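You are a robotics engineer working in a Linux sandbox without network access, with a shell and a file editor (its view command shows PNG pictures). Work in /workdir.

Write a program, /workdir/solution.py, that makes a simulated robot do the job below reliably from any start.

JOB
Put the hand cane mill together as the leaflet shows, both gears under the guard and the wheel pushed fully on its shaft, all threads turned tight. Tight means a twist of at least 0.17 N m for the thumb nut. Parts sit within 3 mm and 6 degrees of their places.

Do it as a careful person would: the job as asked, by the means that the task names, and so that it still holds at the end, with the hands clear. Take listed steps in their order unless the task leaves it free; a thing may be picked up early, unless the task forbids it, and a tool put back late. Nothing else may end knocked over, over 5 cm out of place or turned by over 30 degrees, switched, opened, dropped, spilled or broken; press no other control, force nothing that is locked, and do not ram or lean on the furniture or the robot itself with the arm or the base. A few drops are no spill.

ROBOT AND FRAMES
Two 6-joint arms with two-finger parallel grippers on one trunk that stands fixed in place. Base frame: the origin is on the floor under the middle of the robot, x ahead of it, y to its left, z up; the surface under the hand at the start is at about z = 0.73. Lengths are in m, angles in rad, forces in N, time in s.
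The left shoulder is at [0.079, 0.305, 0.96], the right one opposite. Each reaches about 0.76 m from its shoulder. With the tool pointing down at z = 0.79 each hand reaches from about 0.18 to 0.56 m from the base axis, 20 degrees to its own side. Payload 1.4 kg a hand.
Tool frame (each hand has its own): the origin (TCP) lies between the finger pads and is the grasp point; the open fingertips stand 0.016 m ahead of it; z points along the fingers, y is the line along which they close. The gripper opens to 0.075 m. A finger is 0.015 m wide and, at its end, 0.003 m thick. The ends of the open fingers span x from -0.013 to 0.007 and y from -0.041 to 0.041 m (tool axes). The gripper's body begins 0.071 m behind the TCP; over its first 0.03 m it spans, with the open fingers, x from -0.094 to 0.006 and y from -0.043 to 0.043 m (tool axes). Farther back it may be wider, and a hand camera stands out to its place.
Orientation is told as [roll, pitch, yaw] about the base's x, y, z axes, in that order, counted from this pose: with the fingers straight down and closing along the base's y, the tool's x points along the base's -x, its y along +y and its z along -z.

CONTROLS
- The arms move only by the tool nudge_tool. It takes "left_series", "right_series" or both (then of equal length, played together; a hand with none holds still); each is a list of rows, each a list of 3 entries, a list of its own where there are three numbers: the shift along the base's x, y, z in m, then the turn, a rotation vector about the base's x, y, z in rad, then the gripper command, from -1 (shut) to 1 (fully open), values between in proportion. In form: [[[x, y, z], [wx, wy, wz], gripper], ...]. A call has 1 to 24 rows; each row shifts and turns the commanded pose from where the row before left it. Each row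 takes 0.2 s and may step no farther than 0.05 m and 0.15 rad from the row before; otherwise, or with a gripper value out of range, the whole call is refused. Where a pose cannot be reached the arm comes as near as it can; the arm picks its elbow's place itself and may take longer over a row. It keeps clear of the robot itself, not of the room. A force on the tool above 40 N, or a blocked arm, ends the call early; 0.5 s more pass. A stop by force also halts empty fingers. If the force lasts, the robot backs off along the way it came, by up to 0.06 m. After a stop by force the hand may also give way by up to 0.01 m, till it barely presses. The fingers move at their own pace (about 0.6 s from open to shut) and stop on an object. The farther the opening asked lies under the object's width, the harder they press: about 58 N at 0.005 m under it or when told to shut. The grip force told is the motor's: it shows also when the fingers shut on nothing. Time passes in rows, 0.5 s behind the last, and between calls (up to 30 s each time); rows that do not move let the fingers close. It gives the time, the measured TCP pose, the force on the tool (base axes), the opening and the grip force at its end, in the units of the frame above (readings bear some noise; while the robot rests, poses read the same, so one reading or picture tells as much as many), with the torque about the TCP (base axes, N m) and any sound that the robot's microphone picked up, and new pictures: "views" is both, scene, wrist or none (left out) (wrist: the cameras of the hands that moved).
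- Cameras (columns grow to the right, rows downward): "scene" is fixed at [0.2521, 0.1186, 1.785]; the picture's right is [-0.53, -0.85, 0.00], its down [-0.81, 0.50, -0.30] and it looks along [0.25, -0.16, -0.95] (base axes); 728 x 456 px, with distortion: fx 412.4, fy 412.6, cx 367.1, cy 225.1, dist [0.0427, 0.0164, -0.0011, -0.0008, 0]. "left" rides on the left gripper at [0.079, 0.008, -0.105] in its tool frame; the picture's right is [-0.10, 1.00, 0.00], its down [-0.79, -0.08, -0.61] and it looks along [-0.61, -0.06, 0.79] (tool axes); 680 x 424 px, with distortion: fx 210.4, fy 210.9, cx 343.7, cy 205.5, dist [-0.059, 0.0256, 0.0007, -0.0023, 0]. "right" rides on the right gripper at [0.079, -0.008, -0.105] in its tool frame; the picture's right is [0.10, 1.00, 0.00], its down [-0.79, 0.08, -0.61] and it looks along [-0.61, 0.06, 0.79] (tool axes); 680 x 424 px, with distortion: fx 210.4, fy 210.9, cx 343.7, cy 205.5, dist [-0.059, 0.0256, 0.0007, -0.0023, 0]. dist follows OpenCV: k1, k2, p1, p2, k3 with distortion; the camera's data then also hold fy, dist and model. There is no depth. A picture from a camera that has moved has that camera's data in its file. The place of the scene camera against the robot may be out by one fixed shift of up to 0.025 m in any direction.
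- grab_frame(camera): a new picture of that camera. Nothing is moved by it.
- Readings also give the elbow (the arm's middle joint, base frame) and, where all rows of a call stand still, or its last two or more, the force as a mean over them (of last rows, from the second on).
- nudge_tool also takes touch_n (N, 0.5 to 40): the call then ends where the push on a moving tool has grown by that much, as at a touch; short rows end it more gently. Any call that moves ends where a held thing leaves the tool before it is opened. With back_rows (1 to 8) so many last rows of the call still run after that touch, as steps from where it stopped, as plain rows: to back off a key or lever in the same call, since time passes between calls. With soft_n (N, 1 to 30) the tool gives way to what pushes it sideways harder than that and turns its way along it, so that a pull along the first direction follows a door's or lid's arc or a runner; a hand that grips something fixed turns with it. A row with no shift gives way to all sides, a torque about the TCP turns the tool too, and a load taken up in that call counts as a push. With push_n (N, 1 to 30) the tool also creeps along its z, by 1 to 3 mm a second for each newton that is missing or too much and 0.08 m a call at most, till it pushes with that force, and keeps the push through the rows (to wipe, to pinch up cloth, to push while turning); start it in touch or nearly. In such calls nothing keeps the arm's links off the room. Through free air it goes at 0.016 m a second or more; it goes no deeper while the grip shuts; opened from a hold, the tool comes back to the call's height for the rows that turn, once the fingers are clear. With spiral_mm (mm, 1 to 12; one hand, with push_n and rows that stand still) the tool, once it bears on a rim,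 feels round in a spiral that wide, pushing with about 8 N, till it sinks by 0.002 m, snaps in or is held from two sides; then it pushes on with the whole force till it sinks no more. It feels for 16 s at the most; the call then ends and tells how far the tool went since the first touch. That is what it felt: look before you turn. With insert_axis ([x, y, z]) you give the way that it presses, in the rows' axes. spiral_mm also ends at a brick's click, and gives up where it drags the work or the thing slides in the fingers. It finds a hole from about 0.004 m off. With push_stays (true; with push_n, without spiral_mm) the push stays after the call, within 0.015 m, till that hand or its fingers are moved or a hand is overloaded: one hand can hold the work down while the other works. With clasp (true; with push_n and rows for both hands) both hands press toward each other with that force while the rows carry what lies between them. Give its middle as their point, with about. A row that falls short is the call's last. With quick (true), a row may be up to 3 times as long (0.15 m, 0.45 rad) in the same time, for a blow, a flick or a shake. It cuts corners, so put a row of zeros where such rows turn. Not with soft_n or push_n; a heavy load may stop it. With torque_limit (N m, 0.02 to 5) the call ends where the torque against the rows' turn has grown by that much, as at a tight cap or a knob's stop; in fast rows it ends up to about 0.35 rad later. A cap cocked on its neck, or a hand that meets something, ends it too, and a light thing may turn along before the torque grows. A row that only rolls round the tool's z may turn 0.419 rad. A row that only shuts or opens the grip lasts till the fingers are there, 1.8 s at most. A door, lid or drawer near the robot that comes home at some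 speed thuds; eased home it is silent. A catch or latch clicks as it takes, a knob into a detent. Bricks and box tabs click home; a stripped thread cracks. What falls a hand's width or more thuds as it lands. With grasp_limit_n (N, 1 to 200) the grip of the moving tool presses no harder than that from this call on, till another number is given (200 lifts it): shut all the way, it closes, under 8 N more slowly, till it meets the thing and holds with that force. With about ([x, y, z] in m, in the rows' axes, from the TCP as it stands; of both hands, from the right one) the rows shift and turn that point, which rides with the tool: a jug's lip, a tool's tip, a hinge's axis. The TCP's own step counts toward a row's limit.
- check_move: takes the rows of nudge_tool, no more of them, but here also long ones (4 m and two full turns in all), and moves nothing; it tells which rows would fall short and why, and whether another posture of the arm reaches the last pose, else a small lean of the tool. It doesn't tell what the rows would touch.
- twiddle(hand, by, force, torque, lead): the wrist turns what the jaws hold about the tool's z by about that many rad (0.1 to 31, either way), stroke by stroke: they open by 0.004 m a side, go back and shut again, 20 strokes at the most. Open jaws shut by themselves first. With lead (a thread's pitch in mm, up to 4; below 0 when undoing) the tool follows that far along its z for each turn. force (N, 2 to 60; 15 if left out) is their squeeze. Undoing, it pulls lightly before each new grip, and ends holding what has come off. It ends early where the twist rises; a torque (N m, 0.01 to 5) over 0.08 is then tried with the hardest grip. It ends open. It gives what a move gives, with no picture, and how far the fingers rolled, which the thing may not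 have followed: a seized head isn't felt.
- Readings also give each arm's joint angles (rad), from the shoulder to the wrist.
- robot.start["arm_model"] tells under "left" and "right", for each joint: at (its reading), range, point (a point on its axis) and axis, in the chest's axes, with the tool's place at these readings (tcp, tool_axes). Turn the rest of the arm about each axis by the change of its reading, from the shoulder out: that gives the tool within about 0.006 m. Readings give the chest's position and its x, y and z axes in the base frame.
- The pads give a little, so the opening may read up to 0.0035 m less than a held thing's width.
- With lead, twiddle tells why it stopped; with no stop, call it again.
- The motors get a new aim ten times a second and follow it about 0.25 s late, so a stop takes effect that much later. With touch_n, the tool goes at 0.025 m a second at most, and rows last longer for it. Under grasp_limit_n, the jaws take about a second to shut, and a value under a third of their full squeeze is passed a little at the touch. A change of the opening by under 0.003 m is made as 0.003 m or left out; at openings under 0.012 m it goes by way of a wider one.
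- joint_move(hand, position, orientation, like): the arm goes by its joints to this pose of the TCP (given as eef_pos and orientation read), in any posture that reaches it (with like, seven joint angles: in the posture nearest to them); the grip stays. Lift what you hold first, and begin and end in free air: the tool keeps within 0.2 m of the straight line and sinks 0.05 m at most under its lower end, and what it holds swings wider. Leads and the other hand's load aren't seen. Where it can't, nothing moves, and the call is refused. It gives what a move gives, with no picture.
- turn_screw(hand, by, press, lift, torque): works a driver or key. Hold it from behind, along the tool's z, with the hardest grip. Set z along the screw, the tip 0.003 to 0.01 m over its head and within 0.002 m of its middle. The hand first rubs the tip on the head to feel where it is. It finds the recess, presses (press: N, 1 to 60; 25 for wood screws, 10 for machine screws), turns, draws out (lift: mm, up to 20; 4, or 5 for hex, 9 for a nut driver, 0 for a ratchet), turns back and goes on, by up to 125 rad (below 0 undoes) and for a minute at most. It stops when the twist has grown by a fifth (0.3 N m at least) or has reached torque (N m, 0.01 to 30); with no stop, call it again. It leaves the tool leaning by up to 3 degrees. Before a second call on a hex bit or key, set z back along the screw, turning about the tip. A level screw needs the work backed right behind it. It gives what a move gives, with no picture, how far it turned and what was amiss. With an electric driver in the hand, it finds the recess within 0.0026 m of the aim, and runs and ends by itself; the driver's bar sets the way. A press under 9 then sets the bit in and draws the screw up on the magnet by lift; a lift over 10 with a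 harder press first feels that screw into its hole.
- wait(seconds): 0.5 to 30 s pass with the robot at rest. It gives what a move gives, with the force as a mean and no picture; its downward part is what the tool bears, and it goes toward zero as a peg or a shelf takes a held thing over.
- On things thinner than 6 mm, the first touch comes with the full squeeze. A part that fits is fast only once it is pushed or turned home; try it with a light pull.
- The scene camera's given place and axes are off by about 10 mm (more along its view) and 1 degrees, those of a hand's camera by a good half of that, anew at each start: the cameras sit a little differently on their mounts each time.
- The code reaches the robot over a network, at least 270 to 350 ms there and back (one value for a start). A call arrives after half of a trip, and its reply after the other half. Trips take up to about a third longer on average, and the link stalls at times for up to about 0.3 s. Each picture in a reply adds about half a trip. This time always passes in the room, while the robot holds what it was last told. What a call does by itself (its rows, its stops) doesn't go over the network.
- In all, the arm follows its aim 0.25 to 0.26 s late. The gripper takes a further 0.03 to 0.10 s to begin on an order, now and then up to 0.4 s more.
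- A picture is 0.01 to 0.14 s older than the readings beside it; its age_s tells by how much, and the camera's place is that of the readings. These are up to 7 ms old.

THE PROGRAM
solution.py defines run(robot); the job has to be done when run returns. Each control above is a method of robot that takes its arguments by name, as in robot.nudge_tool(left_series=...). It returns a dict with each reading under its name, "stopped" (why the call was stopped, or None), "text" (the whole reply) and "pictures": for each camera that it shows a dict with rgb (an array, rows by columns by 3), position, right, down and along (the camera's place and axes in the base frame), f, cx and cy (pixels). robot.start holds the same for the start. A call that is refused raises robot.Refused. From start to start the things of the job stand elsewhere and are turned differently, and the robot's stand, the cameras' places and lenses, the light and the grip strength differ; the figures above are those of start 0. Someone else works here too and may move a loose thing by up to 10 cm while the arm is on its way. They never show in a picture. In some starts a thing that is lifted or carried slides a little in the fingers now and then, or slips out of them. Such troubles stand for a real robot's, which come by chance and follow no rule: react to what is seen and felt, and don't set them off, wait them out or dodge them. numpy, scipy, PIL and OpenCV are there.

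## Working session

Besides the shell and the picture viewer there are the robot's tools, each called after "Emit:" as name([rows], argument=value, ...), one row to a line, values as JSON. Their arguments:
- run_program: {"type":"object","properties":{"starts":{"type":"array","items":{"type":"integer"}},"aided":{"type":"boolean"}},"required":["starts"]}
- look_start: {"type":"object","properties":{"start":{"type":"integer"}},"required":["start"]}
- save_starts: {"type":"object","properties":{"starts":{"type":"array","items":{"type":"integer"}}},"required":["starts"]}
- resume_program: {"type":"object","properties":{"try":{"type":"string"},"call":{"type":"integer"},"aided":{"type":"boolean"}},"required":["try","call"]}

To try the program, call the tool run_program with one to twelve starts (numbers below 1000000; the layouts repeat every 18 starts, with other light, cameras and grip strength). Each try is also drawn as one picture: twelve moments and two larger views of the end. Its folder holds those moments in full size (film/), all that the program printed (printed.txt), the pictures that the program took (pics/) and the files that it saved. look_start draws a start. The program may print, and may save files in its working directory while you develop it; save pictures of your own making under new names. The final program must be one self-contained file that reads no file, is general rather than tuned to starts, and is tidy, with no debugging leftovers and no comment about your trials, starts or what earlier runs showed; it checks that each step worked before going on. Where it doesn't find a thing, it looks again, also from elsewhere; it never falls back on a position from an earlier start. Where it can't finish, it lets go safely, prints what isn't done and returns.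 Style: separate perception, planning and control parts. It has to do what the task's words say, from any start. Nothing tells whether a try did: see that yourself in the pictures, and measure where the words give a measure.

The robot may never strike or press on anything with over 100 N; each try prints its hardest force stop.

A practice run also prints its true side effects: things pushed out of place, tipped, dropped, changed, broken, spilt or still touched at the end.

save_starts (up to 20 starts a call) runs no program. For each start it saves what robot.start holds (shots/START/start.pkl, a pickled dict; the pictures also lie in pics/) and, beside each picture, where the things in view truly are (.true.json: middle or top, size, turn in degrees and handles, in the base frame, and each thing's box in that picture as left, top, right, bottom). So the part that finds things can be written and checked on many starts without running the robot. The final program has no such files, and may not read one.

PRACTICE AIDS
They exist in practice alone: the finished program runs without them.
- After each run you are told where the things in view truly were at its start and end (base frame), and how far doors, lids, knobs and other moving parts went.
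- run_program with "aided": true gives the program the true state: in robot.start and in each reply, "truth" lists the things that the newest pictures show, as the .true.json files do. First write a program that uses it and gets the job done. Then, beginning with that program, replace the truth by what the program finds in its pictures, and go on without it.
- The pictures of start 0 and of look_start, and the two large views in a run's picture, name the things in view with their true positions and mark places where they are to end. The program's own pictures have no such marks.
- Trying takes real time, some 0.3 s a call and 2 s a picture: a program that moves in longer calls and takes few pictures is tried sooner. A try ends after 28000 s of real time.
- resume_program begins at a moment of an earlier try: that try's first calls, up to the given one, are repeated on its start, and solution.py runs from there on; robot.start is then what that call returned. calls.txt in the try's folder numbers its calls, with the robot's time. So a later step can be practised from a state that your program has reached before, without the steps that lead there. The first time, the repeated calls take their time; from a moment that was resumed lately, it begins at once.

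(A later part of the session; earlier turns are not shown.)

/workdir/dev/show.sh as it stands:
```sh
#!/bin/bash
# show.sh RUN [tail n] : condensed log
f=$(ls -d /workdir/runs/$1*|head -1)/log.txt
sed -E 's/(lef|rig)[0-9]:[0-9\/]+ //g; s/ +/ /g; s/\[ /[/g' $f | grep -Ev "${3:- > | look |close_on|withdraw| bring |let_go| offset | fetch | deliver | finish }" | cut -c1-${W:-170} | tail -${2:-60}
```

```bash
cd /workdir && cat src/h_arm.py && cat src/f_world.py
```

```text
# ======================================================================================
# Control: moving the arms
# ======================================================================================
class Trouble(Exception):
    """A step did not go as planned."""


def play(aims, **options):
    """Plays joint aims, one a row, for one arm or both; raises Trouble if the robot stops short."""
    first = next(iter(aims))
    for i in range(0, len(aims[first]), 24):
        series = {}
        for arm, rows in aims.items():
            poses = arm.chain.tool(np.array([arm.aim] + list(rows[i:i + 24])))
            series[arm.side + '_series'] = [[(B[:3, 3] - A[:3, 3]).tolist(), rotvec(B[:3, :3] @ A[:3, :3].T).tolist(),
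                                             arm.grip] for A, B in zip(poses, poses[1:])]
            arm.aim = rows[i:i + 24][-1]
        reply = first.call('nudge_tool', **series, **options)
        if reply['stopped'] or 'now the measured' in reply['text']:
            for arm in aims:
                arm.restart()
            raise Trouble(f'the {first.side} arm stopped: {reply["stopped"]}')


class Arm:
    """Drives one soft arm to true poses. Its aim leads them by what it gives under its load and by a learnt trim."""
    STIFFNESS = np.array([450, 450, 450, 14, 14, 14.0])

    def __init__(self, robot, world, side):
        self.robot, self.world, self.side = robot, world, side
        self.tool = world.tools[side]
        self.chain = self.tool.chain
        self.reply, self.grip, self.held_width = robot.start, 1.0, 0.0
        self.restart()

    @property
    def load(self):
        return self.world.load_of(self.tool)

    @property
    def emptied(self):
        """Whether the load has slipped out of the fingers."""
        return bool(self.load) and self.tool.opening < self.held_width / 2

    def restart(self):
        """Goes on from where the arm is, after the robot itself has moved or stopped it."""
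        self.aim, self.goal, self.trim = self.tool.q, self.tool.q, np.zeros(6)

    def call(self, control, **arguments):
        try:
            self.reply = getattr(self.robot, control)(**arguments)
        except self.robot.Refused as refusal:
            self.restart()
            raise Trouble(f'the robot refused: {refusal}')
        self.world.follow(self.reply)
        return self.reply

    def aim_for(self, posture):
        self.goal = q = self.tool.reading_for(posture)
        sag = (self.chain.gravity(q, self.tool.load) - self.chain.gravity(q, 0)) / self.STIFFNESS if self.tool.load else 0
        return q - sag + self.trim

    def timing(self, path, pace):
        """When, in rows of at most pace metres, each posture of a path is reached."""
        poses = self.chain.tool(path)
        turn = norm((poses[1:, :3, :3] - poses[:-1, :3, :3]).reshape(-1, 9)) / 2 ** 0.5
        length = np.maximum(norm(np.diff(poses[:, :3, 3], axis=0)) / pace, turn / min(0.13, 8 * pace))
        return np.r_[0, np.cumsum(length + 1e-9)]

    @staticmethod
    def rows(path, time):
        """The path, cut into rows that begin and end gently."""
        share = np.ones(int(time[-1]) + (3 if time[-1] > 1.5 else 1))
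        share[[0, -1]] = 0.35
        return list(np.array([np.interp(np.cumsum(share) / share.sum() * time[-1], time, q) for q in path.T]).T)

    def move(self, stretches, pace, **options):
        """Moves through stretches of true postures, slowing down between them."""
        aims = [self.aim]
        for stretch in stretches:
            path = aims[-1:] + [self.aim_for(q) for q in stretch]
            path = np.vstack(path[:1] + [posture_line(a, b, 0.02)[1:] for a, b in zip(path, path[1:])])
            aims += self.rows(path, self.timing(path, pace))
        play({self: aims[1:] + aims[-1:]}, **options)

    def postures(self, poses):
        postures = self.chain.solve(np.array(poses))
        if self.chain.room(postures).min() < 1.0 * DEG or abs(np.diff(postures, axis=0)).max(initial=0) > 0.7:
            raise Trouble(f'the {self.side} arm cannot reach there')
        return postures

    def glide(self, poses, pace=0.012, **options):
        """Moves the tool along straight lines through the poses."""
        path = []
        for A, B in zip([self.tool.pose] + list(poses), poses):
            step = step_between(A, B)
            count = int(max(norm(step[:3]) / 0.015, norm(step[3:]) / 0.08)) + 1
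            path += [blend(A, B, k / count) for k in range(1, count + 1)]
        self.move([self.postures(path)], pace, **options)

    def travel(self, T):
        """Goes to a tool pose by a way that is clear of everything known."""
        goal, body = self.chain.solve(T), self.load
        load = apply(body.local, body.kind.shape.skin(8)) if body else np.zeros((0, 3))
        path = self.chain.room(goal).min() > 0 and find_path(
            self.chain, free_space(self.world, self.tool), self.tool.posture, goal, self.tool.opening, load)
        if not path:
            raise Trouble(f'the {self.side} arm finds no free way')
        self.trim = np.zeros(6)
        self.move([[q] for q in path[1:]], 0.03)

    def park(self):
        if norm(self.tool.posture - self.tool.home) > 0.15:
            self.travel(self.chain.tool(self.tool.home))

    def lag(self):
        """The shift by which the tool has fallen short of its last goal."""
        goal, now = self.chain.tool(np.array([self.goal, self.tool.q]))
        return goal[:3, 3] - now[:3, 3]

    def learn(self, gain):
        """Trims the aim by a share of what the last move, made through free air, has fallen short."""
        self.trim = self.trim + gain * (self.goal - self.tool.q)
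        self.goal = self.goal + gain * (self.tool.q - self.goal)

    def miss(self, T, point=(0, 0, 0)):
        """How far a point of the tool is from where it would be at T, with a little added for the turn."""
        return norm(apply(T, point) - apply(self.tool.pose, point)) + 0.03 * norm(step_between(T, self.tool.pose)[3:])

    def settle(self, T, back, tolerance, point=(0, 0, 0), tries=4):
        """Comes to a pose in free air. Each try ends with the same short approach, so friction acts alike in each."""
        for k in range(tries):
            if self.miss(T, point) < tolerance:
                break
            self.move([[q] for q in self.postures([shifted(T, d * MM * back) for d in (5, 3, 1, 0)])], 0.008)
            self.learn(0.9 if self.miss(T, point) > 2 * MM else 0.6)

    def advance(self, start, direction, distance, step, firmness):
        """Goes along a line from start, in steps, till it is held back by firmness; gives how far it got."""
        for gone in np.linspace(0, distance, int(np.ceil(distance / step)) + 1)[1:]:
            self.glide([shifted(start, gone * direction)], pace=0.005)
            if self.lag() @ direction > firmness:
                break
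        return (self.tool.pose - start)[:3, 3] @ direction

    def relax(self):
        """Stops pressing on whatever the tool touches."""
        self.move([[self.tool.posture]], 0.01)

    def open(self, width):
        """Moves the fingers to an opening; at 0 they close on whatever is between them."""
        self.grip = float(np.clip(2 * width / FULL_OPENING - 1, -1, 1))
        play({self: [self.aim]})


def glide_together(arms, grasps, way, pace=0.01):
    """Moves a thing that both hands hold, at the grasps, through a way of close poses."""
    paths = [np.array([arm.aim] + [arm.aim_for(q) for q in arm.postures(way @ grasp)]) for arm, grasp in zip(arms, grasps)]
    time = np.r_[0, np.cumsum(np.max([np.diff(arm.timing(path, pace)) for arm, path in zip(arms, paths)], axis=0))]
    play({arm: arm.rows(path, time) for arm, path in zip(arms, paths)})


# ======================================================================================
# Perception: searching the pictures for things
# ======================================================================================
COLOURS = (BLUE, BRASS, RED, YELLOW)


def some_of(rows, count):
    return rows[np.linspace(0, len(rows) - 1, min(count, len(rows))).astype(int)]


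def paint_marks(members, count):
    """About count points (x, y, z, paint) inside the coloured solids of a group, as many for each member."""
    marks = [np.c_[apply(T, shape.marks[:, :3]), shape.marks[:, 3]][np.isin(shape.marks[:, 3], COLOURS)]
             for shape, T in members]
    return np.vstack([some_of(m, count // max(sum(len(m) > 0 for m in marks), 1)) for m in marks])


class Clues:
    """The paints and edges in a view that the known things do not account for."""

    def __init__(self, view, skip, middle):
        self.picture, self.to_camera = picture, to_camera = view.picture, inv(view.camera)
        self.scale = picture.focal[0] / norm(apply(to_camera, middle))
        free = np.ones((picture.height, picture.width), np.float32)
        for shape, T in in_camera(view, skip):
            for corners in shape.corners[1 if shape.paints[0] == WHITE and len(shape.corners) > 1 else 0:]:
                points = apply(T, corners)
                if points[:, 2].min() > 0.005:
                    cv2.fillConvexPoly(free, cv2.convexHull(picture.project(points).round().astype(np.int32)), 0)
        self.free = free = cv2.erode(free, np.ones((3, 3)))
        blur = max(2 * MM * self.scale, 0.5)
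        grain = cv2.GaussianBlur(picture.grain * free[..., None], (0, 0), blur) * np.hypot(1, blur)
        self.grain = grain / np.maximum(norm(grain), 1)[..., None]
        self.paints = {paint: cv2.GaussianBlur(picture.paints[paint] * free, (0, 0), blur) for paint in COLOURS}

    def _at(self, image, points):
        pixels = self.picture.project(points)
        return np.concatenate([self.picture.sample(image, pixels[i:i + 30000]) for i in range(0, len(pixels), 30000)])

    def interest(self, kind, points):
        """How much of the kind's paint, or else how many edges, there are around each point."""
        image = self.paints[kind.paint] if kind.paint in COLOURS else norm(self.grain) ** 2
        image = cv2.GaussianBlur(image, (0, 0), 0.35 * kind.shape.radius * self.scale)
        return self._at(image, apply(self.to_camera, points)[:, None])[:, 0]

    def paint_score(self, marks, poses):
        poses = (self.to_camera @ poses).astype(np.float32)
        return sum(self._at(self.paints[paint], apply(poses, marks[marks[:, 3] == paint, :3].astype(np.float32))).sum(1)
                   for paint in set(marks[:, 3])) / max(len(marks), 1)

    def edge_score(self, shape, poses, count):
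        poses, edges = (self.to_camera @ poses).astype(np.float32), shape.edges
        index = np.r_[some_of(np.flatnonzero(~edges.smooth), count),
                      some_of(np.flatnonzero(edges.smooth), int(count * edges.smooth.sum() / (~edges.smooth).sum()))]
        points, along, normals = (v[index].astype(np.float32) for v in edges[:3])
        eye = inv(poses)[:, :3, 3].astype(np.float32)
        front = [eye @ n.T > (n * points).sum(1) for n in (normals[:, 0], normals[:, 1])]
        weight = np.where(front[0] != front[1], 1, 0.5 * (front[0] & ~edges.smooth[index]))
        ends = [apply(poses, points + k * along) for k in (0, 1e-3)]
        u, v = np.moveaxis(ends[1][..., :2] / ends[1][..., 2:] - ends[0][..., :2] / ends[0][..., 2:], -1, 0)
        grain = self._at(self.grain, ends[0])
        agree = (grain[..., 0] * (v * v - u * u) - grain[..., 1] * 2 * u * v) / (u * u + v * v + 1e-12)
        return (weight * agree).sum(1) / weight.sum(1)


def resting_turns(kind, beds, step):
    """The poses, about its middle, in which a thing can rest, leaving out those that look alike."""
    found = []
    for bed in beds:
        alike = (abs((bed @ kind.twins)[:, 2, :3] - bed[2, :3]).max(1) < 0.01).sum()
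        found += [flat_pose(0, 0, 0, yaw) @ bed for yaw in np.arange(0, 2 * np.pi / alike - 1e-3, step)]
    return np.array(found)


def apart(kind, A, B):
    """The largest distance between like points of a thing in the poses A (an array) and B."""
    corners = kind.shape.middle + np.vstack([np.diag(kind.shape.high - kind.shape.low), np.zeros(3)]) / 2
    return norm(apply(A[:, None] @ kind.twins, corners) - apply(B, corners)).max(-1).min(-1)


def find(kind, views, places, skip, beds, contents=(), most_places=1200, tries=10):
    """The fits, best first, of a thing with its contents that rests at one of the places (points on a support)."""
    clues = [Clues(view, skip, places.mean(0)) for view in views]
    if len(places) > most_places:
        lifted = places + Z * min(kind.shape.high - kind.shape.low) / 2
        places = places[np.argsort(-sum(clue.interest(kind, lifted) for clue in clues))[:most_places]]
    members = [(kind.shape, SAME)] + [(k.shape, T) for k, T in contents]
    poses = resting_turns(kind, beds, min(15 * DEG, 0.011 / kind.shape.radius))
    poses = shifted(poses[None], places[:, None]).reshape(-1, 4, 4)
    for mark_count, edge_count, keep in ((14, 0 if len(paint_marks(members, 14)) else 16, 30000), (28, 30, 2500),
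                                         (60, 150, 400)):
        sample = paint_marks(members, mark_count)
        score = np.concatenate([sum(clue.paint_score(sample, batch)
                                    + (clue.edge_score(kind.shape, batch, edge_count) if edge_count else 0)
                                    for clue in clues) for batch in np.array_split(poses, len(poses) // 4000 + 1)])
        poses = poses[np.argsort(-score)[:keep]]
    fits = []
    while len(poses) and len(fits) < tries:
        T = poses[0]
        poses = poses[apart(kind, poses, T) > max(0.3 * kind.shape.radius, 0.008)]
        turn = min(6, 0.3 / kind.shape.radius)
        doubt = scatter((3, 3, 7), (turn / 2, turn / 2, turn), T[:3, :3])
        fits.append(fit(views, members, T, doubt, skip))
    return sorted((f for f in fits if f.count), key=lambda f: -merit(f))


def crease_contrast(view, shaft):
    """How clear an edge the view shows along the roller's hexagon end, for each of 30 turns of its six creases."""
    picture, angles = view.picture, np.arange(180) * 2 * DEG
    outward, T = np.c_[0 * angles, np.cos(angles), np.sin(angles)], inv(view.camera) @ shaft.pose
    points = apply(T, (7 * outward[:, None] + np.arange(72, 91, 2)[:, None] * X) * MM)
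    hidden = first_hits(in_camera(view, [shaft]), unit(points).reshape(-1, 3))[0].reshape(180, -1) < norm(points)
    facing = ramp(-(outward @ T[:3, :3].T * unit(points[:, 0])).sum(1), 0.6, 0.8)
    pixels = picture.project(points)
    along = unit(pixels[:, -1] - pixels[:, 0])[:, :, None, None]
    slope = picture.sample(picture.slope_y, pixels) * along[:, 0] - picture.sample(picture.slope_x, pixels) * along[:, 1]
    contrast = facing * norm((slope * (picture.shows(points) & ~hidden)[..., None]).mean(1))
    return contrast.reshape(6, 30).sum(0) / (facing.reshape(6, 30).sum(0) + 0.2)


def merit(found):
    return (found.score - 0.25) * found.count ** 0.5


# ======================================================================================
# Perception: what is known of the room
# ======================================================================================
SIDES = ('left', 'right')
CREDIBLE = 0.44


def credible(found):
    return found.score > CREDIBLE and found.count >= 25


def nudges(body):
    """The ways in which a thing may have been pushed along what it stands on."""
    return [scatter((s, s, 0.3), (0.3, 0.3, a), body.pose[:3, :3]) for s, a in ((2.5, 4), (7, 12))]


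def slips(body):
    """The ways in which a held thing may have slid between the fingers."""
    return [scatter((s, 0.1 * s, s), (0.3 * a, a, 0.3 * a), body.local[:3, :3]) for s, a in ((1.5, 2.5), (5, 9))]


def middle_of(body):
    return apply(body.pose, body.kind.shape.middle)


def read_pose(reply, side):
    roll, pitch, yaw = reply[side + '_orientation']
    return pose(reply[side + '_eef_pos'], turns(Z, yaw) @ turns(Y, pitch) @ turns(X, roll) @ TOOL_DOWN)


def given_pose(data):
    return pose(data['position'], orthonormal(np.c_[data['right'], data['down'], data['along']]))


def ground(xs, ys, spacing):
    return np.array(list(itertools.product(np.arange(*xs, spacing), np.arange(*ys, spacing), [TABLE])))


class World:
    """The arms, the cameras and the things of the job, kept up to date from readings and pictures."""

    def __init__(self, start):
        self.estimate = estimate = Estimate()
        chest = pose(start['chest position'], orthonormal(np.transpose(start['chest axes'])))
        self.tools = {side: Tool(estimate, Chain(start['arm_model'][side], chest)) for side in SIDES}
        self.follow(start)
        given = {name: given_pose(data) for name, data in start['pictures'].items()}
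        self.cameras = {side: Node(estimate, self.tools[side], inv(read_pose(start, side)) @ given[side],
                                   scatter((3.5, 3.5, 5.5), 0.35)) for side in SIDES}
        self.cameras['scene'] = Node(estimate, None, given['scene'], scatter((14, 14, 20), 0.9))
        self.frame = Body(estimate, FRAME)
        self.trays = [Body(estimate, kind) for kind in KIT]
        self.kit = {tray: [(Body(estimate, kind), T) for kind, T in KIT[tray.kind]] for tray in self.trays}
        self.parts = [body for tray in self.trays for body, _ in self.kit[tray]]
        self.bodies = [self.frame] + self.trays + self.parts
        self.shaft = next(body for body in self.parts if body.kind is LONG)
        self.finger_looks = dict.fromkeys(SIDES, 0)

    def follow(self, reply):
        for side, tool in self.tools.items():
            coarse = tool.chain.posture(reply[side + '_joint angles'])
            fine = tool.chain.solve(read_pose(reply, side))
            tool.follow(fine if abs(fine - coarse).max() < 0.03 else coarse, reply[side + '_grip_width'])

    def known(self):
        return [body for body in self.bodies if not body.lost]

    def view(self, name, picture):
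        solids = [(body, body.kind.shape, body.pose) for body in self.known()]
        solids += [(tool, shape, T) for tool in self.tools.values() for shape, T in tool.solids()
                   if shape is not CAMERA_STALK or tool is not self.cameras[name].parent]
        return View(picture, self.cameras[name].pose, solids)

    def _correct(self, camera, node, found, floor):
        pull = found.pull + found.information @ step_between(node.pose, found.pose)
        self.estimate.correct(camera, node, found.information, pull, floor)

    def take_in(self, name, body, found, slack=0.0):
        """Corrects the estimate by a fit. Blur makes things look smaller or larger, so its depth counts for less."""
        camera, shape = self.cameras[name], body.kind.shape
        ray = apply(inv(body.pose), camera.pose[:3, 3]) - shape.middle
        depth = np.r_[unit(ray), 0, 0, 0] * ray.dot(ray) / shape.radius * (0.0010 if name == 'scene' else 0.0014)
        floor = scatter(0.12 + 0.8 * norm(ray) + 2 * slack, 0.08 + 0.5 * slack) + np.outer(depth, depth)
        self._correct(camera, body, found, floor)

    def find_layout(self, name, picture):
        """Looks for whichever of the frame and the trays are not known yet."""
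        reaches = [((0.25, 0.75), (-0.5, 0.5), 0.005), ((0.38, 0.72), (0, 0.7), 0.008), ((0.38, 0.72), (-0.7, 0), 0.008)]
        for body, region in zip([self.frame] + self.trays, reaches):
            if body.lost:
                view, kind, contents = self.view(name, picture), body.kind, KIT.get(body.kind, ())
                fits = find(kind, [view], ground(*region), (), kind.every_bed, contents, 5000 if contents else 900, 4)
                if fits and fits[0].score > CREDIBLE:
                    T = fits[0].pose
                    body.reset(None, flat_pose(*T[:2, 3], TABLE, heading(T)), scatter((40, 40, 0.3), (0.05, 0.05, 5)))
                    self.take_in(name, body, fits[0], 1.0)
                    body.lost = False
                    for part, local in self.kit.get(body, ()):
                        part.reset(body, local, scatter((1.2, 1.2, 0.3), (0.4, 0.4, 1.5), local[:3, :3]))
                        part.lost = part.kind is CHUTE

    def _fit_fingers(self, name, picture):
        """Finds how the camera sits on its hand from the outline of the fingers."""
        tool, camera = self.tools[name], self.cameras[name]
        found = fit([self.view(name, picture)], hand_solids(SAME, tool.opening, FINGER_BLADES)[:2], tool.pose,
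                    self.estimate.doubt(camera, tool) + scatter(0.5, 0.1), [tool], rim_only=True)
        if found.score > 0.55:
            self._correct(camera, tool, found, scatter(1.2, 0.4))
            self.finger_looks[name] += 1

    def _blur(self, name, picture, body):
        """How many pixels the body may lie from where it is expected."""
        T = inv(self.cameras[name].pose) @ body.pose
        middle = carried(pose(body.kind.shape.middle))[:3]
        doubt = middle @ self.estimate.doubt(self.cameras[name], body) @ middle.T
        return np.sqrt(np.trace(doubt) / 2) * picture.focal[0] / norm(apply(T, body.kind.shape.middle))

    def _orient(self, name, picture, bodies):
        """Finds roughly where the camera is from the paints and then the edges of the bodies, as one rigid group."""
        anchor, view = bodies[0], self.view(name, picture)
        members = [(body.kind.shape, inv(anchor.pose) @ body.pose) for body in bodies]
        doubt = self.estimate.doubt(self.cameras[name], anchor)
        draws = 1.3 * RANDOM.standard_normal((12000, 6))
        steps = draws @ square_root(doubt).T
        poses = anchor.pose @ pose(steps[:, :3], Rotation.from_rotvec(steps[:, 3:]).as_matrix())
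        score = Clues(view, self.bodies, anchor.pose[:3, 3]).paint_score(paint_marks(members, 120), poses)
        for k in np.argsort(0.002 * (draws ** 2).sum(1) - score)[[0, 3, 10]]:
            found = fit([view], members, poses[k], 0.15 * doubt + scatter(2, 0.3), bodies)
            if found.score > CREDIBLE:
                return self.take_in(name, anchor, found, 0.7)

    def measure(self, name, picture, body, shifts=()):
        """Fits one body, and takes the fit in if the picture bears it out.

        shifts lists covariances of ways in which it may have moved; one is taken only if it fits clearly better.
        """
        doubt, view = self.estimate.doubt(self.cameras[name], body) * 1.5 + scatter(0.3, 0.15), self.view(name, picture)
        found, moved = fit([view], [(body.kind.shape, SAME)], body.pose, doubt, [body]), None
        for shift in shifts:
            other = fit([view], [(body.kind.shape, SAME)], body.pose, doubt + shift, [body])
            if (credible(other) and other.count > 0.6 * found.count
                    and other.score > found.score + 0.025 + 5 / other.count):
                found, moved = other, shift
        if credible(found):
            if moved is not None:
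                body.loosen(moved)
            self.take_in(name, body, found)
        return found

    def look(self, name, picture, shifts=None):
        """Brings the estimate in line with a picture, and gives the fits of the bodies that it shows.

        shifts maps bodies that may have moved to the ways in which they may have.
        """
        camera, shifts = self.cameras[name], shifts or {}
        if name in SIDES and self.finger_looks[name] < 5 and not self.load_of(camera.parent):
            self._fit_fingers(name, picture)

        def size(body):
            points = apply(inv(camera.pose) @ body.pose, body.kind.shape.marks[:, :3])
            return picture.shows(points).mean() * body.kind.shape.radius / norm(points).mean()

        shown = sorted((body for body in self.known() if size(body) > 0.02), key=size, reverse=True)
        at_rest = [body for body in shown if not body.held]
        if len(at_rest) > 2 and min(self._blur(name, picture, body) for body in at_rest) > 4:
            self._orient(name, picture, at_rest[:12])
        shown.sort(key=lambda body: body in shifts and body is not self.frame)
        shifts = {self.frame: nudges(self.frame)[:1], **shifts}
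        return {body: self.measure(name, picture, body, shifts.get(body, ()))
                for body in shown if self._blur(name, picture, body) < 9}

    def places(self, middle, radius, spacing=0.005):
        """Points near the middle on which a thing can rest: on the table, in the trays and on the frame's base."""
        points = ground(middle[0] + np.array([-radius, radius]), middle[1] + np.array([-radius, radius]), spacing)
        points = points[(norm(points[:, :2] - middle[:2]) < radius) & (points[:, 0] > NEAR_EDGE)]
        for body, height in [(tray, TRAY_FLOOR) for tray in self.trays] + [(self.frame, FRAME_BASE)]:
            over = (abs(apply(inv(body.pose), points)[:, :2]) < body.kind.shape.high[:2]).all(1)
            points[over & (not body.lost), 2] = TABLE + height
        return points

    def search(self, body, shots, middle, radius):
        """Fits, best first, of a lost body near the middle in shots of (camera's name, picture, camera's pose)."""
        views = [self.view(name, picture)._replace(camera=T) for name, picture, T in shots]
        kind, places = body.kind, self.places(middle, radius)
        fits = find(kind, views, places, [body], kind.every_bed) if len(places) else []
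        fits.append(fit(views, [(kind.shape, SAME)], body.pose, scatter(3, 4), [body]))
        return sorted((f for f in fits if f.count >= 25 and self._has_room(body, f.pose)), key=merit, reverse=True)

    def _has_room(self, body, T):
        points = apply(T, body.kind.shape.marks[:, :3])
        return all((other.kind.shape.distance(apply(inv(other.pose), points)) < -3 * MM).mean() < 0.2
                   for other in self.known() if other is not body)

    def adopt(self, body, found):
        """Takes a fit as the pose of a body that was lost."""
        body.reset(None, found.pose, np.linalg.inv(found.information + np.linalg.inv(scatter(3, 4))) + scatter(2, 1.5))
        body.lost, body.seat = False, None
        if (abs(apply(inv(self.frame.pose) @ body.pose, body.kind.shape.middle)[:2]) < (0.125, 0.085)).all():
            body.move_to(self.frame)

    def constrain(self, a, b, T, covariance):
        """Takes in that node b is at T in node a, give or take the covariance."""
        information = np.linalg.inv(covariance)
        pull = information @ step_between(self.estimate.relation(a, b)[0], T)
        self.estimate.correct(a, b, information, pull, np.zeros((6, 6)))

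    def grasp(self, body, tool, grasp):
        """Closing fingers draw a thing to their middle and square it to their faces."""
        body.move_to(tool)
        body.loosen(scatter((0.3, 2.0, 0.3), (2.5, 0.6, 2.5), body.local[:3, :3]))
        self.constrain(body, tool, grasp, scatter((50, 0.5, 50), (0.8, 50, 0.8)))
        tool.load = min(body.kind.mass, 1.0)

    def release(self, body, parent=None):
        body.parent.load = 0.0
        body.move_to(parent)

    def load_of(self, tool):
        return next((body for body in self.parts if body.parent is tool), None)
```

```bash
cd /workdir
W=200 dev/show.sh 017_start2 75 zzz | head -70
```

```text
53 > r 8 p [620.5 -116.8 852.6] lag [0.8 1.3 3. ] [0.6 -0.7 -0.1] F [-3.1 -0.3 -15.5] w 17.4
54 > l 1 p [509. -84.2 852.3] lag [1. -0.8 3.6] [0.2 -0.4 0.1] F [-0.4 -1.3 -12.4] w 16.0
54 > r 1 p [620.2 -116.4 853.6] lag [1.1 1. 2.1] [0.6 -0.6 -0.1] F [6.3 2.3 -11.5] w 17.4
55 > l 1 p [509.1 -84.7 853.9] lag [0.8 -0.3 2.1] [-0.2 -0.1 0.2] F [2.1 -1.5 -11.8] w 16.0
55 > r 1 p [620.2 -116. 855.1] lag [1. 0.5 0.6] [0.2 -0.1 0. ] F [7.3 2.5 -11.1] w 17.4
56 > l 8 p [451.5 -79.3 853.1] lag [1.5 -0.6 3.1] [-0.6 -0.5 0.1] F [2.1 -2.3 -10.9] w 16.0
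56 > r 8 p [563.1 -108.4 854.3] lag [2. 1. 1.6] [-0.2 -0.4 0.2] F [5.5 2.7 -12.5] w 17.4
57 > l 13 p [366.4 -101.5 853.8] lag [1.4 -0.2 2.3] [-0.7 -0.5 1.1] F [-0.1 -3.1 -12.8] w 16.0
57 > r 13 p [476.3 -69.6 856. ] lag [1.6 1.9 -0.1] [0.4 -0.1 1. ] F [5.5 2.6 -12.5] w 17.4
58 > l 18 p [344. -109.5 860.6] lag [-0.4 2.5 -4.4] [0.4 0.6 0.8] F [0. 4. -8.5] w 16.0
58 > r 18 p [359. 8.2 857. ] lag [-1.9 -0.9 -1. ] [-0.3 0.8 0.2] F [-5.2 -2.7 -14.9] w 17.4
58 _lower 
59 > l 6 p [347.6 -109.9 849.9] lag [-1.7 2.2 -5.8] [0.3 0.7 -0.1] F [-1.7 -4.5 -6. ] w 16.0
59 > r 6 p [361.9 6.6 846.7] lag [-1.4 -0.1 -2.8] [-0.3 0.9 -0.2] F [-3.5 -2.2 -11. ] w 17.4
60 > l 10 p [346.6 -109.3 847.7] lag [-0.8 1.6 -3.6] [0.4 0.7 0.4] F [0.7 0.1 2.3] w 16.0
60 > r 10 p [362.8 7.2 844.4] lag [-2.4 -0.8 -0.6] [-0. 0.6 -0. ] F [5. 3.3 1.8] w 17.4
60 withdraw right
61 > r 1 p [362.5 6.3 843.8] lag [-2.1 0.1 -0.1] [0. 0.4 0. ] F [-0.6 0.1 -0.1] w 31.5
62 > r 8 p [372.8 -19.7 883.2] lag [-0.2 0.7 0.2] [0.5 -0.1 0.4] F [0.7 1.3 -0.7] w 31.5
63 look right *fra0:64/379 sho7:68/86 fee10:72/173 jui8:69/116 gea9:67/190 hal3:76/147 dou4:65/90 hal5:68/25 thu6:68/21
63 withdraw left
64 > l 1 p [346.8 -110. 847.9] lag [-1. 2.1 -3.9] [0.6 0.7 0.4] F [0.4 0.2 0.2] w 29.8
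65 > l 8 p [347.1 -108.3 893.4] lag [-0.5 -1.3 2.1] [-0.1 -0. 0. ] F [-0.1 -1. -1.1] w 29.8
66 look left *fra0:68/461 gea9:68/154 sho7:28/32 han17:64/224 fee10:66/83 dou4:66/53 lon15:53/110 hal3:59/91 hal5:64/83 thu6:62/58
66 carry_frame 
66 TROUBLE carry_frame the left arm finds no free way
66 recover 
66 carry_frame 
66 TROUBLE carry_frame the left arm finds no free way
66 recover 
66 carry_frame 
66 TROUBLE carry_frame the left arm finds no free way
66 recover 
66 carry_frame 
66 TROUBLE carry_frame the left arm finds no free way
66 recover 
66 carry_frame 
66 TROUBLE carry_frame the left arm finds no free way
66 recover 
66 carry_frame 
66 TROUBLE carry_frame the left arm finds no free way
66 recover 
66 carry_frame 
66 TROUBLE carry_frame the left arm finds no free way
66 recover 
66 carry_frame 
66 TROUBLE carry_frame the left arm finds no free way
66 recover 
66 carry_frame 
66 TROUBLE carry_frame the left arm finds no free way
66 recover 
66 TROUBLE place_frame the frame could not be stood in front of the robot
66 Traceback (most recent call last):
 File "solution.py", line 2781, in run
 if not RESUME: w.survey();checkpoint(w,'survey');w.place_frame()
 ~~~~~~~~~~~~~^^
 File "solution.py", line 2726, in g
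 try: r=f(self,*a,**k)
 ~^^^^^^^^^^^^^
 File "solution.py", line 2534, in place_frame
 raise Trouble('the frame could not be stood in front of the robot')
<run_path>.Trouble: the frame could not be stood in front of the robot

66 TRUTH F[0.35, -0.053]-70.0
66 CHECKPOINT fail call 66 t 270 cpu 76
66 stand_down
66 recover 
66 recover 
66 recover 
66 recover 
```

```bash
cd /workdir && cat dev/rev.py && cat src/b_models.py
```

```text
"""Review helpers: rebuild the worker's state at a logged look."""
exec(open('/workdir/dev/load.py').read())
_w=open('/workdir/dev/wrap.py').read()
exec(_w[_w.index('def state(w)'):_w.index('def checkpoint')])
from PIL import Image
class Fake:
    def __init__(s,start): s.start=start
class Rev:
    def __init__(s,run):
        s.dir=glob.glob(f'/workdir/runs/{run}*')[0];s.L=pickle.load(open(s.dir+'/log.pkl','rb'));s.w=Job(Fake(s.L['start']));s.W=s.w.world
        s.looks=[r for r in s.L['rows'] if r['kind']=='look'];s.moves=[r for r in s.L['rows'] if r['kind']!='look']
        s.files={}
        for f in glob.glob(s.dir+'/pics/*.json'):
            if 'true' not in f: s.files[tuple(np.round(json.load(open(f))['position'],4))+(round(json.load(open(f)).get('age_s',0),3),)]=f[:-4]+'png'
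    def at(s,call,name=None):
        r=s.row=[r for r in s.looks if r['call']<=call and name in (None,r['name'])][-1];restore(s.w,r['state']);m=r['meta']
        f=s.files[tuple(np.round(m['position'],4))+(round(m.get('age_s',0),3),)];s.file=f
        s.pic=Picture(dict(m,rgb=np.array(Image.open(f).convert('RGB'))));s.name=r['name']
        return s.W.view(r['name'],s.pic)
    def show(s,call,body=None,size=(170,120),z=4,only=True,raw=False):
        v=s.at(call)
        if body is None: return draw(v,1.5)
        b=s.W.bodies[body] if isinstance(body,int) else body
        u=v.picture.project(apply(inv(v.camera)@b.pose,b.kind.shape.middle) if isinstance(b,Body) else apply(inv(v.camera),b));u=np.array([679,423])-u if v.picture.width==680 else u
        x0=int(np.clip(u[0]-size[0]/2,0,v.picture.width-size[0]));y0=int(np.clip(u[1]-size[1]/2,0,v.picture.height-size[1]))
        return draw(v._replace(solids=[]) if raw else v,z,(x0,y0,x0+size[0],y0+size[1]))
    def rel(s,call):
        """Parts near the frame: estimate and truth of the middle in the frame's axes."""
        s.at(call);T=s.row['truth'];F=s.W.frame;f=[t for t in T if t['name']=='cane mill frame'][0];TF=flat_pose(*f['centre'][:2],TABLE,f['yaw']*DEG)
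        for i,b in enumerate(s.W.bodies[3:],3):
            e=apply(inv(F.pose)@b.pose,b.kind.shape.middle)
            c=[t for t in T if KINDS.get(t['name']) is b.kind]
            if c and norm(e[:2])<.15:
                t=min(c,key=lambda t:norm(t['centre']-apply(b.pose,b.kind.shape.middle)));L=inv(F.pose)@b.pose
                print(s.row['call'],b.kind.name,i,'est',e*1e3,'z',L[:3,2],'yaw %.1f'%(heading(L)/DEG),'| true',apply(inv(TF),t['centre'])*1e3,'yaw',t['yaw']-f['yaw'],'tilt',t['tilt'])


# ======================================================================================
# Models of the kit, of the robot and of the job (millimetres)
# ======================================================================================
NONE, BLUE, BRASS, RED, YELLOW, BLACK, STEEL, WOOD, WHITE = range(9)
TRAY_FLOOR = 6 * MM
FRAME_BASE = 15.9 * MM
HALF_TURNS = {name: turns(axis, np.pi) for name, axis in zip('xyz', (X, Y, Z))}


def frame_shape():
    """The rollers lie along x, the wheel goes at +x, the guard at -x and the chute at -y."""
    base = np.vstack([box(-100 + i, 100 - i, -85 + i, 85 - i, 4.7 + j, 15.9 - j)
                      for i, j in ((0, 2), (0.15, 1.23), (0.59, 0.59), (1.23, 0.15), (2, 0))])
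    side = [block(45.2, 61.1, 15.5, 33.1, 15.9, 137.2, 1.4, 4.4), block(45.2, 61.1, -33.1, -15.5, 15.9, 137.2, 1.4, 4.4),
            box(45.2, 61.1, -15.5, 15.5, 15.9, 42.1), box(-30.1, 30.1, 51.7, 55.8, 15.9, 21.9)]
    side += [np.array([[x, k * y, z] for x in (49.1, 57.2) for y, z in ((33.1, 15.9), (60, 15.9), (33.1, 85.2))])
             for k in (1, -1)]
    rest = [box(-12.1, 12.1, -83.2, -59, 15.9, 34), block(-83.7, -64, -27.4, 27.4, 15.9, 29.4, 1.9, 6),
            box(-94.4, -90.9, -31, 31, 15.9, 26)]
    studs = [lathe([(3, 137.2), (3, 159)], at=(k * 53.1, k * 24, 0), sides=16) for k in (1, -1)]
    return Shape(painted(BLUE, [base] + side + [turned(v, np.pi) for v in side] + rest) + painted(STEEL, studs),
                 [box(-5.3, 5.3, -76.4, -65.8, 15.9, 34)])


def bearing_shape(height, grooves):
    h = height / 2
    solids = [box(-8.44, 8.44, -14.85, 14.85, -h, h), box(8.44, 11.28, -19.87, 19.87, -h, h),
              box(-11.28, -8.44, -19.87, 19.87, -h, h)]
    groove = lathe([(7.57, -11.28), (7.57, 11.28)], axis=0, at=(0, 0, h), arc=(np.pi, 2 * np.pi))
    return Shape(painted(BRASS, solids), [groove, turned(groove, np.pi, X)][:grooves])


def roller_shape(long):
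    steel = [lathe([(22.7, -40), (22.7, 40)], axis=0, sides=32), lathe([(6.95, -68.5), (6.95, -40)], axis=0),
             lathe([(6.95, 40), (6.95, 68)], axis=0)]
    if long:
        steel.append(lathe([(7, 68), (7, 92), (5, 95)], axis=0, sides=6))
    return Shape(painted(STEEL, steel) + [(lathe([(24.5, -77.7), (24.5, -68.5)], axis=0, sides=32), BLACK)])


def plate_shape():
    return Shape(painted(BLUE, [box(-63.1, 63.1, -33, 33, 0, 7.8), box(-23.3, 23.3, -5.45, 5.45, 7.8, 22.2)]),
                 [lathe([(3.7, 0), (3.7, 7.8)], at=(k * 53.1, k * 24, 0), sides=16) for k in (1, -1)])


def nut_shape():
    return Shape(painted(RED, [lathe([(7.9, 0), (7.9, 11)]), lathe([(12.35, 11), (12.35, 26.3)])]),
                 [lathe([(3.1, 0), (3.1, 26.3)], sides=16)])


def guard_shape():
    walls = [box(-11, -8, -31, 31, 0, 129), box(-8, 11, -31, -28, 0, 129), box(-8, 11, 28, 31, 0, 129),
             box(-8, 11, -28, 28, 126, 129)]
    return Shape(painted(YELLOW, walls) + [(lathe([(5.8, 129), (5.8, 143.6)], at=(-2.4, 0, 0)), BLACK)])


def chute_shape():
    return Shape(painted(STEEL, [box(-5, 5, -5, 5, 0, 60.5), box(-17.6, 17.6, -22, 40, 60.5, 62.7),
                                 box(-17.6, -15.6, -22, 40, 62.7, 78), box(15.6, 17.6, -22, 40, 62.7, 78)]))


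def wheel_shape():
    a = np.arange(16) * np.pi / 8
    section = np.c_[56.2 + 5.85 * np.cos(a), 0 * a, 5.85 + 5.85 * np.sin(a)]
    rim = [turned(np.vstack([section, turned(section, 10 * DEG)]), i * 10 * DEG) for i in range(36)]
    spokes = [turned(lathe([(4, 10.5), (4, 56.2)], axis=0, at=(0, 0, 5.85), sides=16), i * 60 * DEG) for i in range(6)]
    handle = lathe([(7.7, 10.3), (9, 51.7), (6, 58.1)], at=(52.1, 0, 0))
    return Shape(painted(RED, rim + spokes + [lathe([(12.5, 0), (12.5, 24)])]) + [(handle, WOOD)],
                 [lathe([(7.1, 0), (7.1, 24)], sides=6)])


def tray_shape(roller_x, stands):
    wood, cuts = [], []
    for x in (roller_x - 53.1, roller_x + 53.1):
        wood += [box(x - 4.8, x + 4.8, -49, -21, 6, 29), box(x - 4.8, x + 4.8, -49, -43, 29, 37.7),
                 box(x - 4.8, x + 4.8, -27, -21, 29, 37.7)]
    if stands:
        wood += [box(85.5, 110.5, -52.7, -27.7, 6, 21.7), box(66.8, 82.5, 68.6, 123.4, 6, 17.8),
                 box(54, 56.7, 64.2, 127.8, 6, 15.8)]
        cuts = [box(92.5, 103.5, -45.7, -34.7, 6, 21.7)]
    return Shape(painted(WHITE, basin(150, 165.1, 11.2, 4, 6, 13.1)) + painted(WOOD, wood), cuts, step=2.5)


Grip = namedtuple('Grip', 'centre axis width cost')


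def grips(xs, ys, zs, axis, width, cost=0.0):
    """Places where the fingers can close along axis, on a grid of centres."""
    return [Grip(np.array(c, float) * MM, axis, width * MM, cost) for c in itertools.product(xs, ys, zs)]


def round_grips(centres, spin, width, cost=0.0):
    """Places where the fingers can close on a round body from any side."""
    across = X if spin[0] == 0 else Y
    return [Grip(np.array(c, float) * MM, turns(spin, a) @ across, width * MM, cost)
            for c in centres for a in np.arange(0, 180, 15) * DEG]


class Kind:
    """What is known of one kind of thing: its shape, mass, grips, symmetries and the sides it can lie on."""

    def __init__(self, name, shape, mass=0.0, grips=(), twins=(), spin=None, beds=(), odd_beds=()):
        self.name, self.shape, self.mass, self.grips, self.spin = name, shape, mass, grips, spin
        self.twins = pose(R=np.array([np.eye(3)] + [HALF_TURNS[axis] for axis in twins]))
        if spin is not None:
            self.twins = pose(R=turns(spin, np.arange(24) * 15 * DEG))
        self.beds = [self._lying_on(down) for down in beds]
        self.every_bed = self.beds + [self._lying_on(down) for down in odd_beds]
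        self.paint = shape.paints[0]

    def _lying_on(self, down):
        """The pose on the plane z = 0, with the middle over the origin, on the face that looks most nearly down."""
        faces = ConvexHull(self.shape.vertices).equations
        face = faces[np.argmax(faces[:, :3] @ np.asarray(down, float))]
        R = aligning(face[:3], -Z)
        return pose(np.r_[-(R @ self.shape.middle)[:2], -face[3]], R)


def bearing_kind(name, height, grooves, twins, beds):
    levels = np.linspace(5 - height / 2, height / 2 - 5, 3 if height < 30 else 5)
    places = (grips([0], [0], levels, X, 22.6) + grips([0], [-9, 9], levels, X, 22.6, 0.3)
              + grips([0], [0], levels, Y, 39.7, 1.5) + grips([0], [-11, 11], [0], Z, height, 1.0))
    return Kind(name, bearing_shape(height, grooves), height * 0.005, places, twins, beds=beds)


def roller_kind(name, long):
    places = round_grips([(0, 0, 0), (-7, 0, 0)], X, 45) + round_grips([(7, 0, 0), (-14, 0, 0)], X, 45, 0.5)
    return Kind(name, roller_shape(long), 0.5, places, spin=X, odd_beds=[(0.02, 0, -1)])


FRAME = Kind('frame', frame_shape(), 2.2, odd_beds=[-Z], grips=(
    grips([-53.1, 53.1], [-24.3, 24.3], [112], X, 16) + grips([-53.1, 53.1], [-24.3, 24.3], [112], Y, 17.6)))
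HALF = bearing_kind('half bearing', 23.6, 1, 'z', [-Z, Z, X, Y])
DOUBLE = bearing_kind('double bearing', 45.7, 2, 'xyz', [-Z, X, Y])
SHORT = roller_kind('short roller', False)
LONG = roller_kind('long roller', True)
PAN = Kind('juice pan', Shape(painted(STEEL, basin(42.2, 49.5, 8, 1.3, 2.5, 19.4, 3.3))), 0.1, twins='z', beds=[-Z, Z],
           grips=grips([-41.3, 41.3], [-32, -16, 0, 16, 32], [12, 15], X, 2) + grips([0], [-48.6, 48.6], [12, 15], Y, 2))
PLATE = Kind('top plate', plate_shape(), 0.2, twins='z', beds=[-Z], odd_beds=[(0, 0.46, 0.89)], grips=(
    grips([-8, 0, 8], [0], [18.5, 20, 21.5], Y, 10.9) + grips([-20, 0, 20], [0], [6], Y, 66, 1.0)))
NUT = Kind('thumb nut', nut_shape(), 0.01, spin=Z, beds=[-Z, Z], odd_beds=[(1, 0, -0.4)], grips=(
    round_grips([(0, 0, 18)], Z, 24.7) + grips([0], [0], [13], Z, 26.3, 1.0)))
GUARD = Kind('gear guard', guard_shape(), 0.1, beds=[-Z, -X, X, Y, -Y], grips=(
    round_grips([(-2.4, 0, 137.5), (-2.4, 0, 140)], Z, 11.6) + grips([0], [0], [70, 100, 120], Y, 62, 0.3)
    + grips([0], [-26, 26], [70, 100, 122], X, 22, 0.6)))
CHUTE = Kind('feed chute', chute_shape(), 0.05, beds=[(0, 1, -0.58), (0, -1, -0.28), (1, 0, -0.21), (-1, 0, -0.21)],
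             odd_beds=[Z, X, -X], grips=(
    grips([0], [-12, 0, 12, 26], [69], X, 35.2) + grips([0], [0], [32, 44], X, 10, 0.7)
    + grips([0], [0], [32, 44], Y, 10, 0.7) + grips([-14, 14], [-12, 9, 30], [69.2], Z, 17.5, 0.7)
    + grips([-12, 12], [9], [66], Y, 62, 1.2)))
WHEEL = Kind('hand wheel', wheel_shape(), 0.25, beds=[-Z], odd_beds=[(-0.4, 0, 0.9)], grips=(
    round_grips([(0, 0, 18), (0, 0, 20.5)], Z, 25) + round_grips([(52.1, 0, 45)], Z, 17.6, 2.5)))
LEFT_TRAY = Kind('left tray', tray_shape(-40.2, True), odd_beds=[-Z])
RIGHT_TRAY = Kind('right tray', tray_shape(-15, False), odd_beds=[-Z])

# The trays' compartments: where the parts are looked for first.
KIT = {LEFT_TRAY: [(HALF, mm_pose(100, -113.5, 17.9)), (DOUBLE, mm_pose(35, -113.5, 28.9)),
                   (HALF, mm_pose(-30, -113.5, 17.9, HALF_TURNS['x'])), (NUT, mm_pose(-95, -113.5, 6)),
                   (SHORT, mm_pose(-40.2, -35, 36.3)), (PAN, mm_pose(-65, 80, 6)), (GUARD, mm_pose(71, 96, 6)),
                   (CHUTE, mm_pose(98, -40.2, 6))],
       RIGHT_TRAY: [(HALF, mm_pose(-100, -113.5, 17.9)), (DOUBLE, mm_pose(-35, -113.5, 28.9)),
                    (HALF, mm_pose(30, -113.5, 17.9, HALF_TURNS['x'])), (NUT, mm_pose(94.5, -113.5, 6)),
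                    (LONG, mm_pose(-15, -35, 36.3, turns(X, 22 * DEG))),
                    (PLATE, mm_pose(84, 80, 6, turns(Z, 90 * DEG))), (WHEEL, mm_pose(-58, 85, 6, turns(Z, 150 * DEG)))]}

# The hand, in the tool's frame. A finger is given by its sections: z, front x, back x, inner y, outer y.
FINGER_SECTIONS = [(8.6, 9.2, -1.9, -1.2, 1.3), (-16.1, 8.6, -24.8, -0.6, 6.0), (-39.1, 8.9, -43.5, 0, 16.0),
                   (-52.4, 8.6, -66.4, 0, 21.3), (-58.1, 9.1, -88.5, 0, 22.5), (-64.8, 9.1, -88.5, 0, 22.5)]
PAD = np.array([0, 0, 6]) * MM
FINGERTIP = np.array([2, 0, 15]) * MM
EYE = np.array([79, 0, -105]) * MM
FULL_OPENING = 0.075


def finger_shape(side, sections):
    rings = [box(back, front, side * inner, side * outer, z, z)[::2] for z, front, back, inner, outer in sections]
    return Shape(painted(BLACK, [np.vstack(pair) for pair in zip(rings, rings[1:])]))


FINGERS = [finger_shape(side, FINGER_SECTIONS) for side in (1, -1)]
FINGER_BLADES = [finger_shape(side, FINGER_SECTIONS[:4]) for side in (1, -1)]
FINGER_HULLS = [finger_shape(side, [(15, 7, -3, 0, 3), (8.6, 9.2, -10.4, 0, 3.3)]
                             + [(z, front, max(1.16 * z - 20.4, -88.5), 0, outer) for z, front, _, _, outer in FINGER_SECTIONS[1:]])
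                for side in (1, -1)]
PALM = Shape(painted(BLACK, [box(-93, 6, -43, 43, -90, -71), box(-90, 9, -30, 30, -71, -59),
                             box(-92, -72, -20, 20, -112, -90), lathe([(29, -90), (29, -195)], at=(-44, 0, 0), sides=16)]))
CAMERA_STALK = Shape(painted(BLACK, [box(-16, 80, -12, 12, -138, -120), box(66, 106, -26, 26, -138, -96)]))
ARM_LINKS = [Shape(painted(WHITE, [lathe([(50, -45), (50, 310)], sides=8)])),
             Shape(painted(WHITE, [lathe([(62, -45), (62, 60), (42, 250)], sides=8)])),
             Shape(painted(BLACK, [lathe([(37, -42), (37, 42)], axis=1, sides=8), box(-90, -20, -33, 33, 0, 108)]))]
ROBOT_BEAM = Shape(painted(BLACK, [box(0, 160, -560, 560, 790, 895)]))


def hand_solids(tool, opening, fingers=FINGERS):
    return [(shape, tool @ pose(Y * side * opening / 2)) for shape, side in zip(fingers, (1, -1))] + [(PALM, tool)]


# The leaflet: each part's seat in the frame. A part comes in by way of lead, meets the seat's mouth depth before it is
# home, and is let go at one of the offsets in release (the first is best), as the fingers do not fit everywhere.
Seat = namedtuple('Seat', 'kind pose lead depth release lean', defaults=[[(0, 0, 0)], 180])
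UP_SIDE_DOWN = HALF_TURNS['x']
ON_SHAFT = mm_pose(68, 0, 0, np.c_[Y, Z, X]) @ pose(R=turns(Z, np.arange(6) * 60 * DEG))
THREAD_PITCH, NUT_TORQUE = 1.0, 0.28
SLIDES = [(0, 0, 0), (0, 0, 6), (0, 0, 12), (0, 0, 18)]
LEAFLET = [Seat(PAN, mm_pose(0, 0, 15.9), [(0, 105, 24), (0, 92, 12), (0, 45, 11)], 0, [(0, 22, 8), (0, 34, 8)]),
           Seat(HALF, mm_pose(53.1, 0, 53.9), [(0, 0, 112)], 95.1, SLIDES),
           Seat(HALF, mm_pose(-53.1, 0, 53.9), [(0, 0, 112)], 95.1, SLIDES),
           Seat(SHORT, mm_pose(0, 0, 65.5), [(0, 0, 105)], 22, [(0, 0, 0), (0, 0, 4), (0, 0, 8)]),
           Seat(DOUBLE, mm_pose(53.1, 0, 88.8), [(0, 0, 88)], 71.2, SLIDES[:2]),
           Seat(DOUBLE, mm_pose(-53.1, 0, 88.8), [(0, 0, 88)], 71.2, SLIDES[:2]),
           Seat(LONG, mm_pose(0, 0, 111.5), [(0, 0, 60)], 22),
           Seat(HALF, mm_pose(53.1, 0, 123.7, UP_SIDE_DOWN), [(0, 0, 42)], 25.3, [(0, 0, 12), (0, 0, 15)]),
           Seat(HALF, mm_pose(-53.1, 0, 123.7, UP_SIDE_DOWN), [(0, 0, 42)], 25.3, [(0, 0, 12), (0, 0, 15)]),
           Seat(PLATE, mm_pose(0, 0, 137.2), [(0, 0, 38)], 21.8),
           Seat(NUT, mm_pose(53.1, 24, 145), [(0, 0, 30)], 14, lean=2),
           Seat(NUT, mm_pose(-53.1, -24, 145), [(0, 0, 30)], 14, lean=2),
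           Seat(CHUTE, mm_pose(0, -71.1, 15.9), [(0, -22, 32), (0, 0, 24)], 18.1),
           Seat(GUARD, mm_pose(-77.8, 0, 15.9), [(-34, 0, 22), (0, 0, 19)], 13.5),
           Seat(WHEEL, mm_pose(68, 0, 111.5, turns(Y, 90 * DEG)), [(42, 0, 0)], 27)]
```

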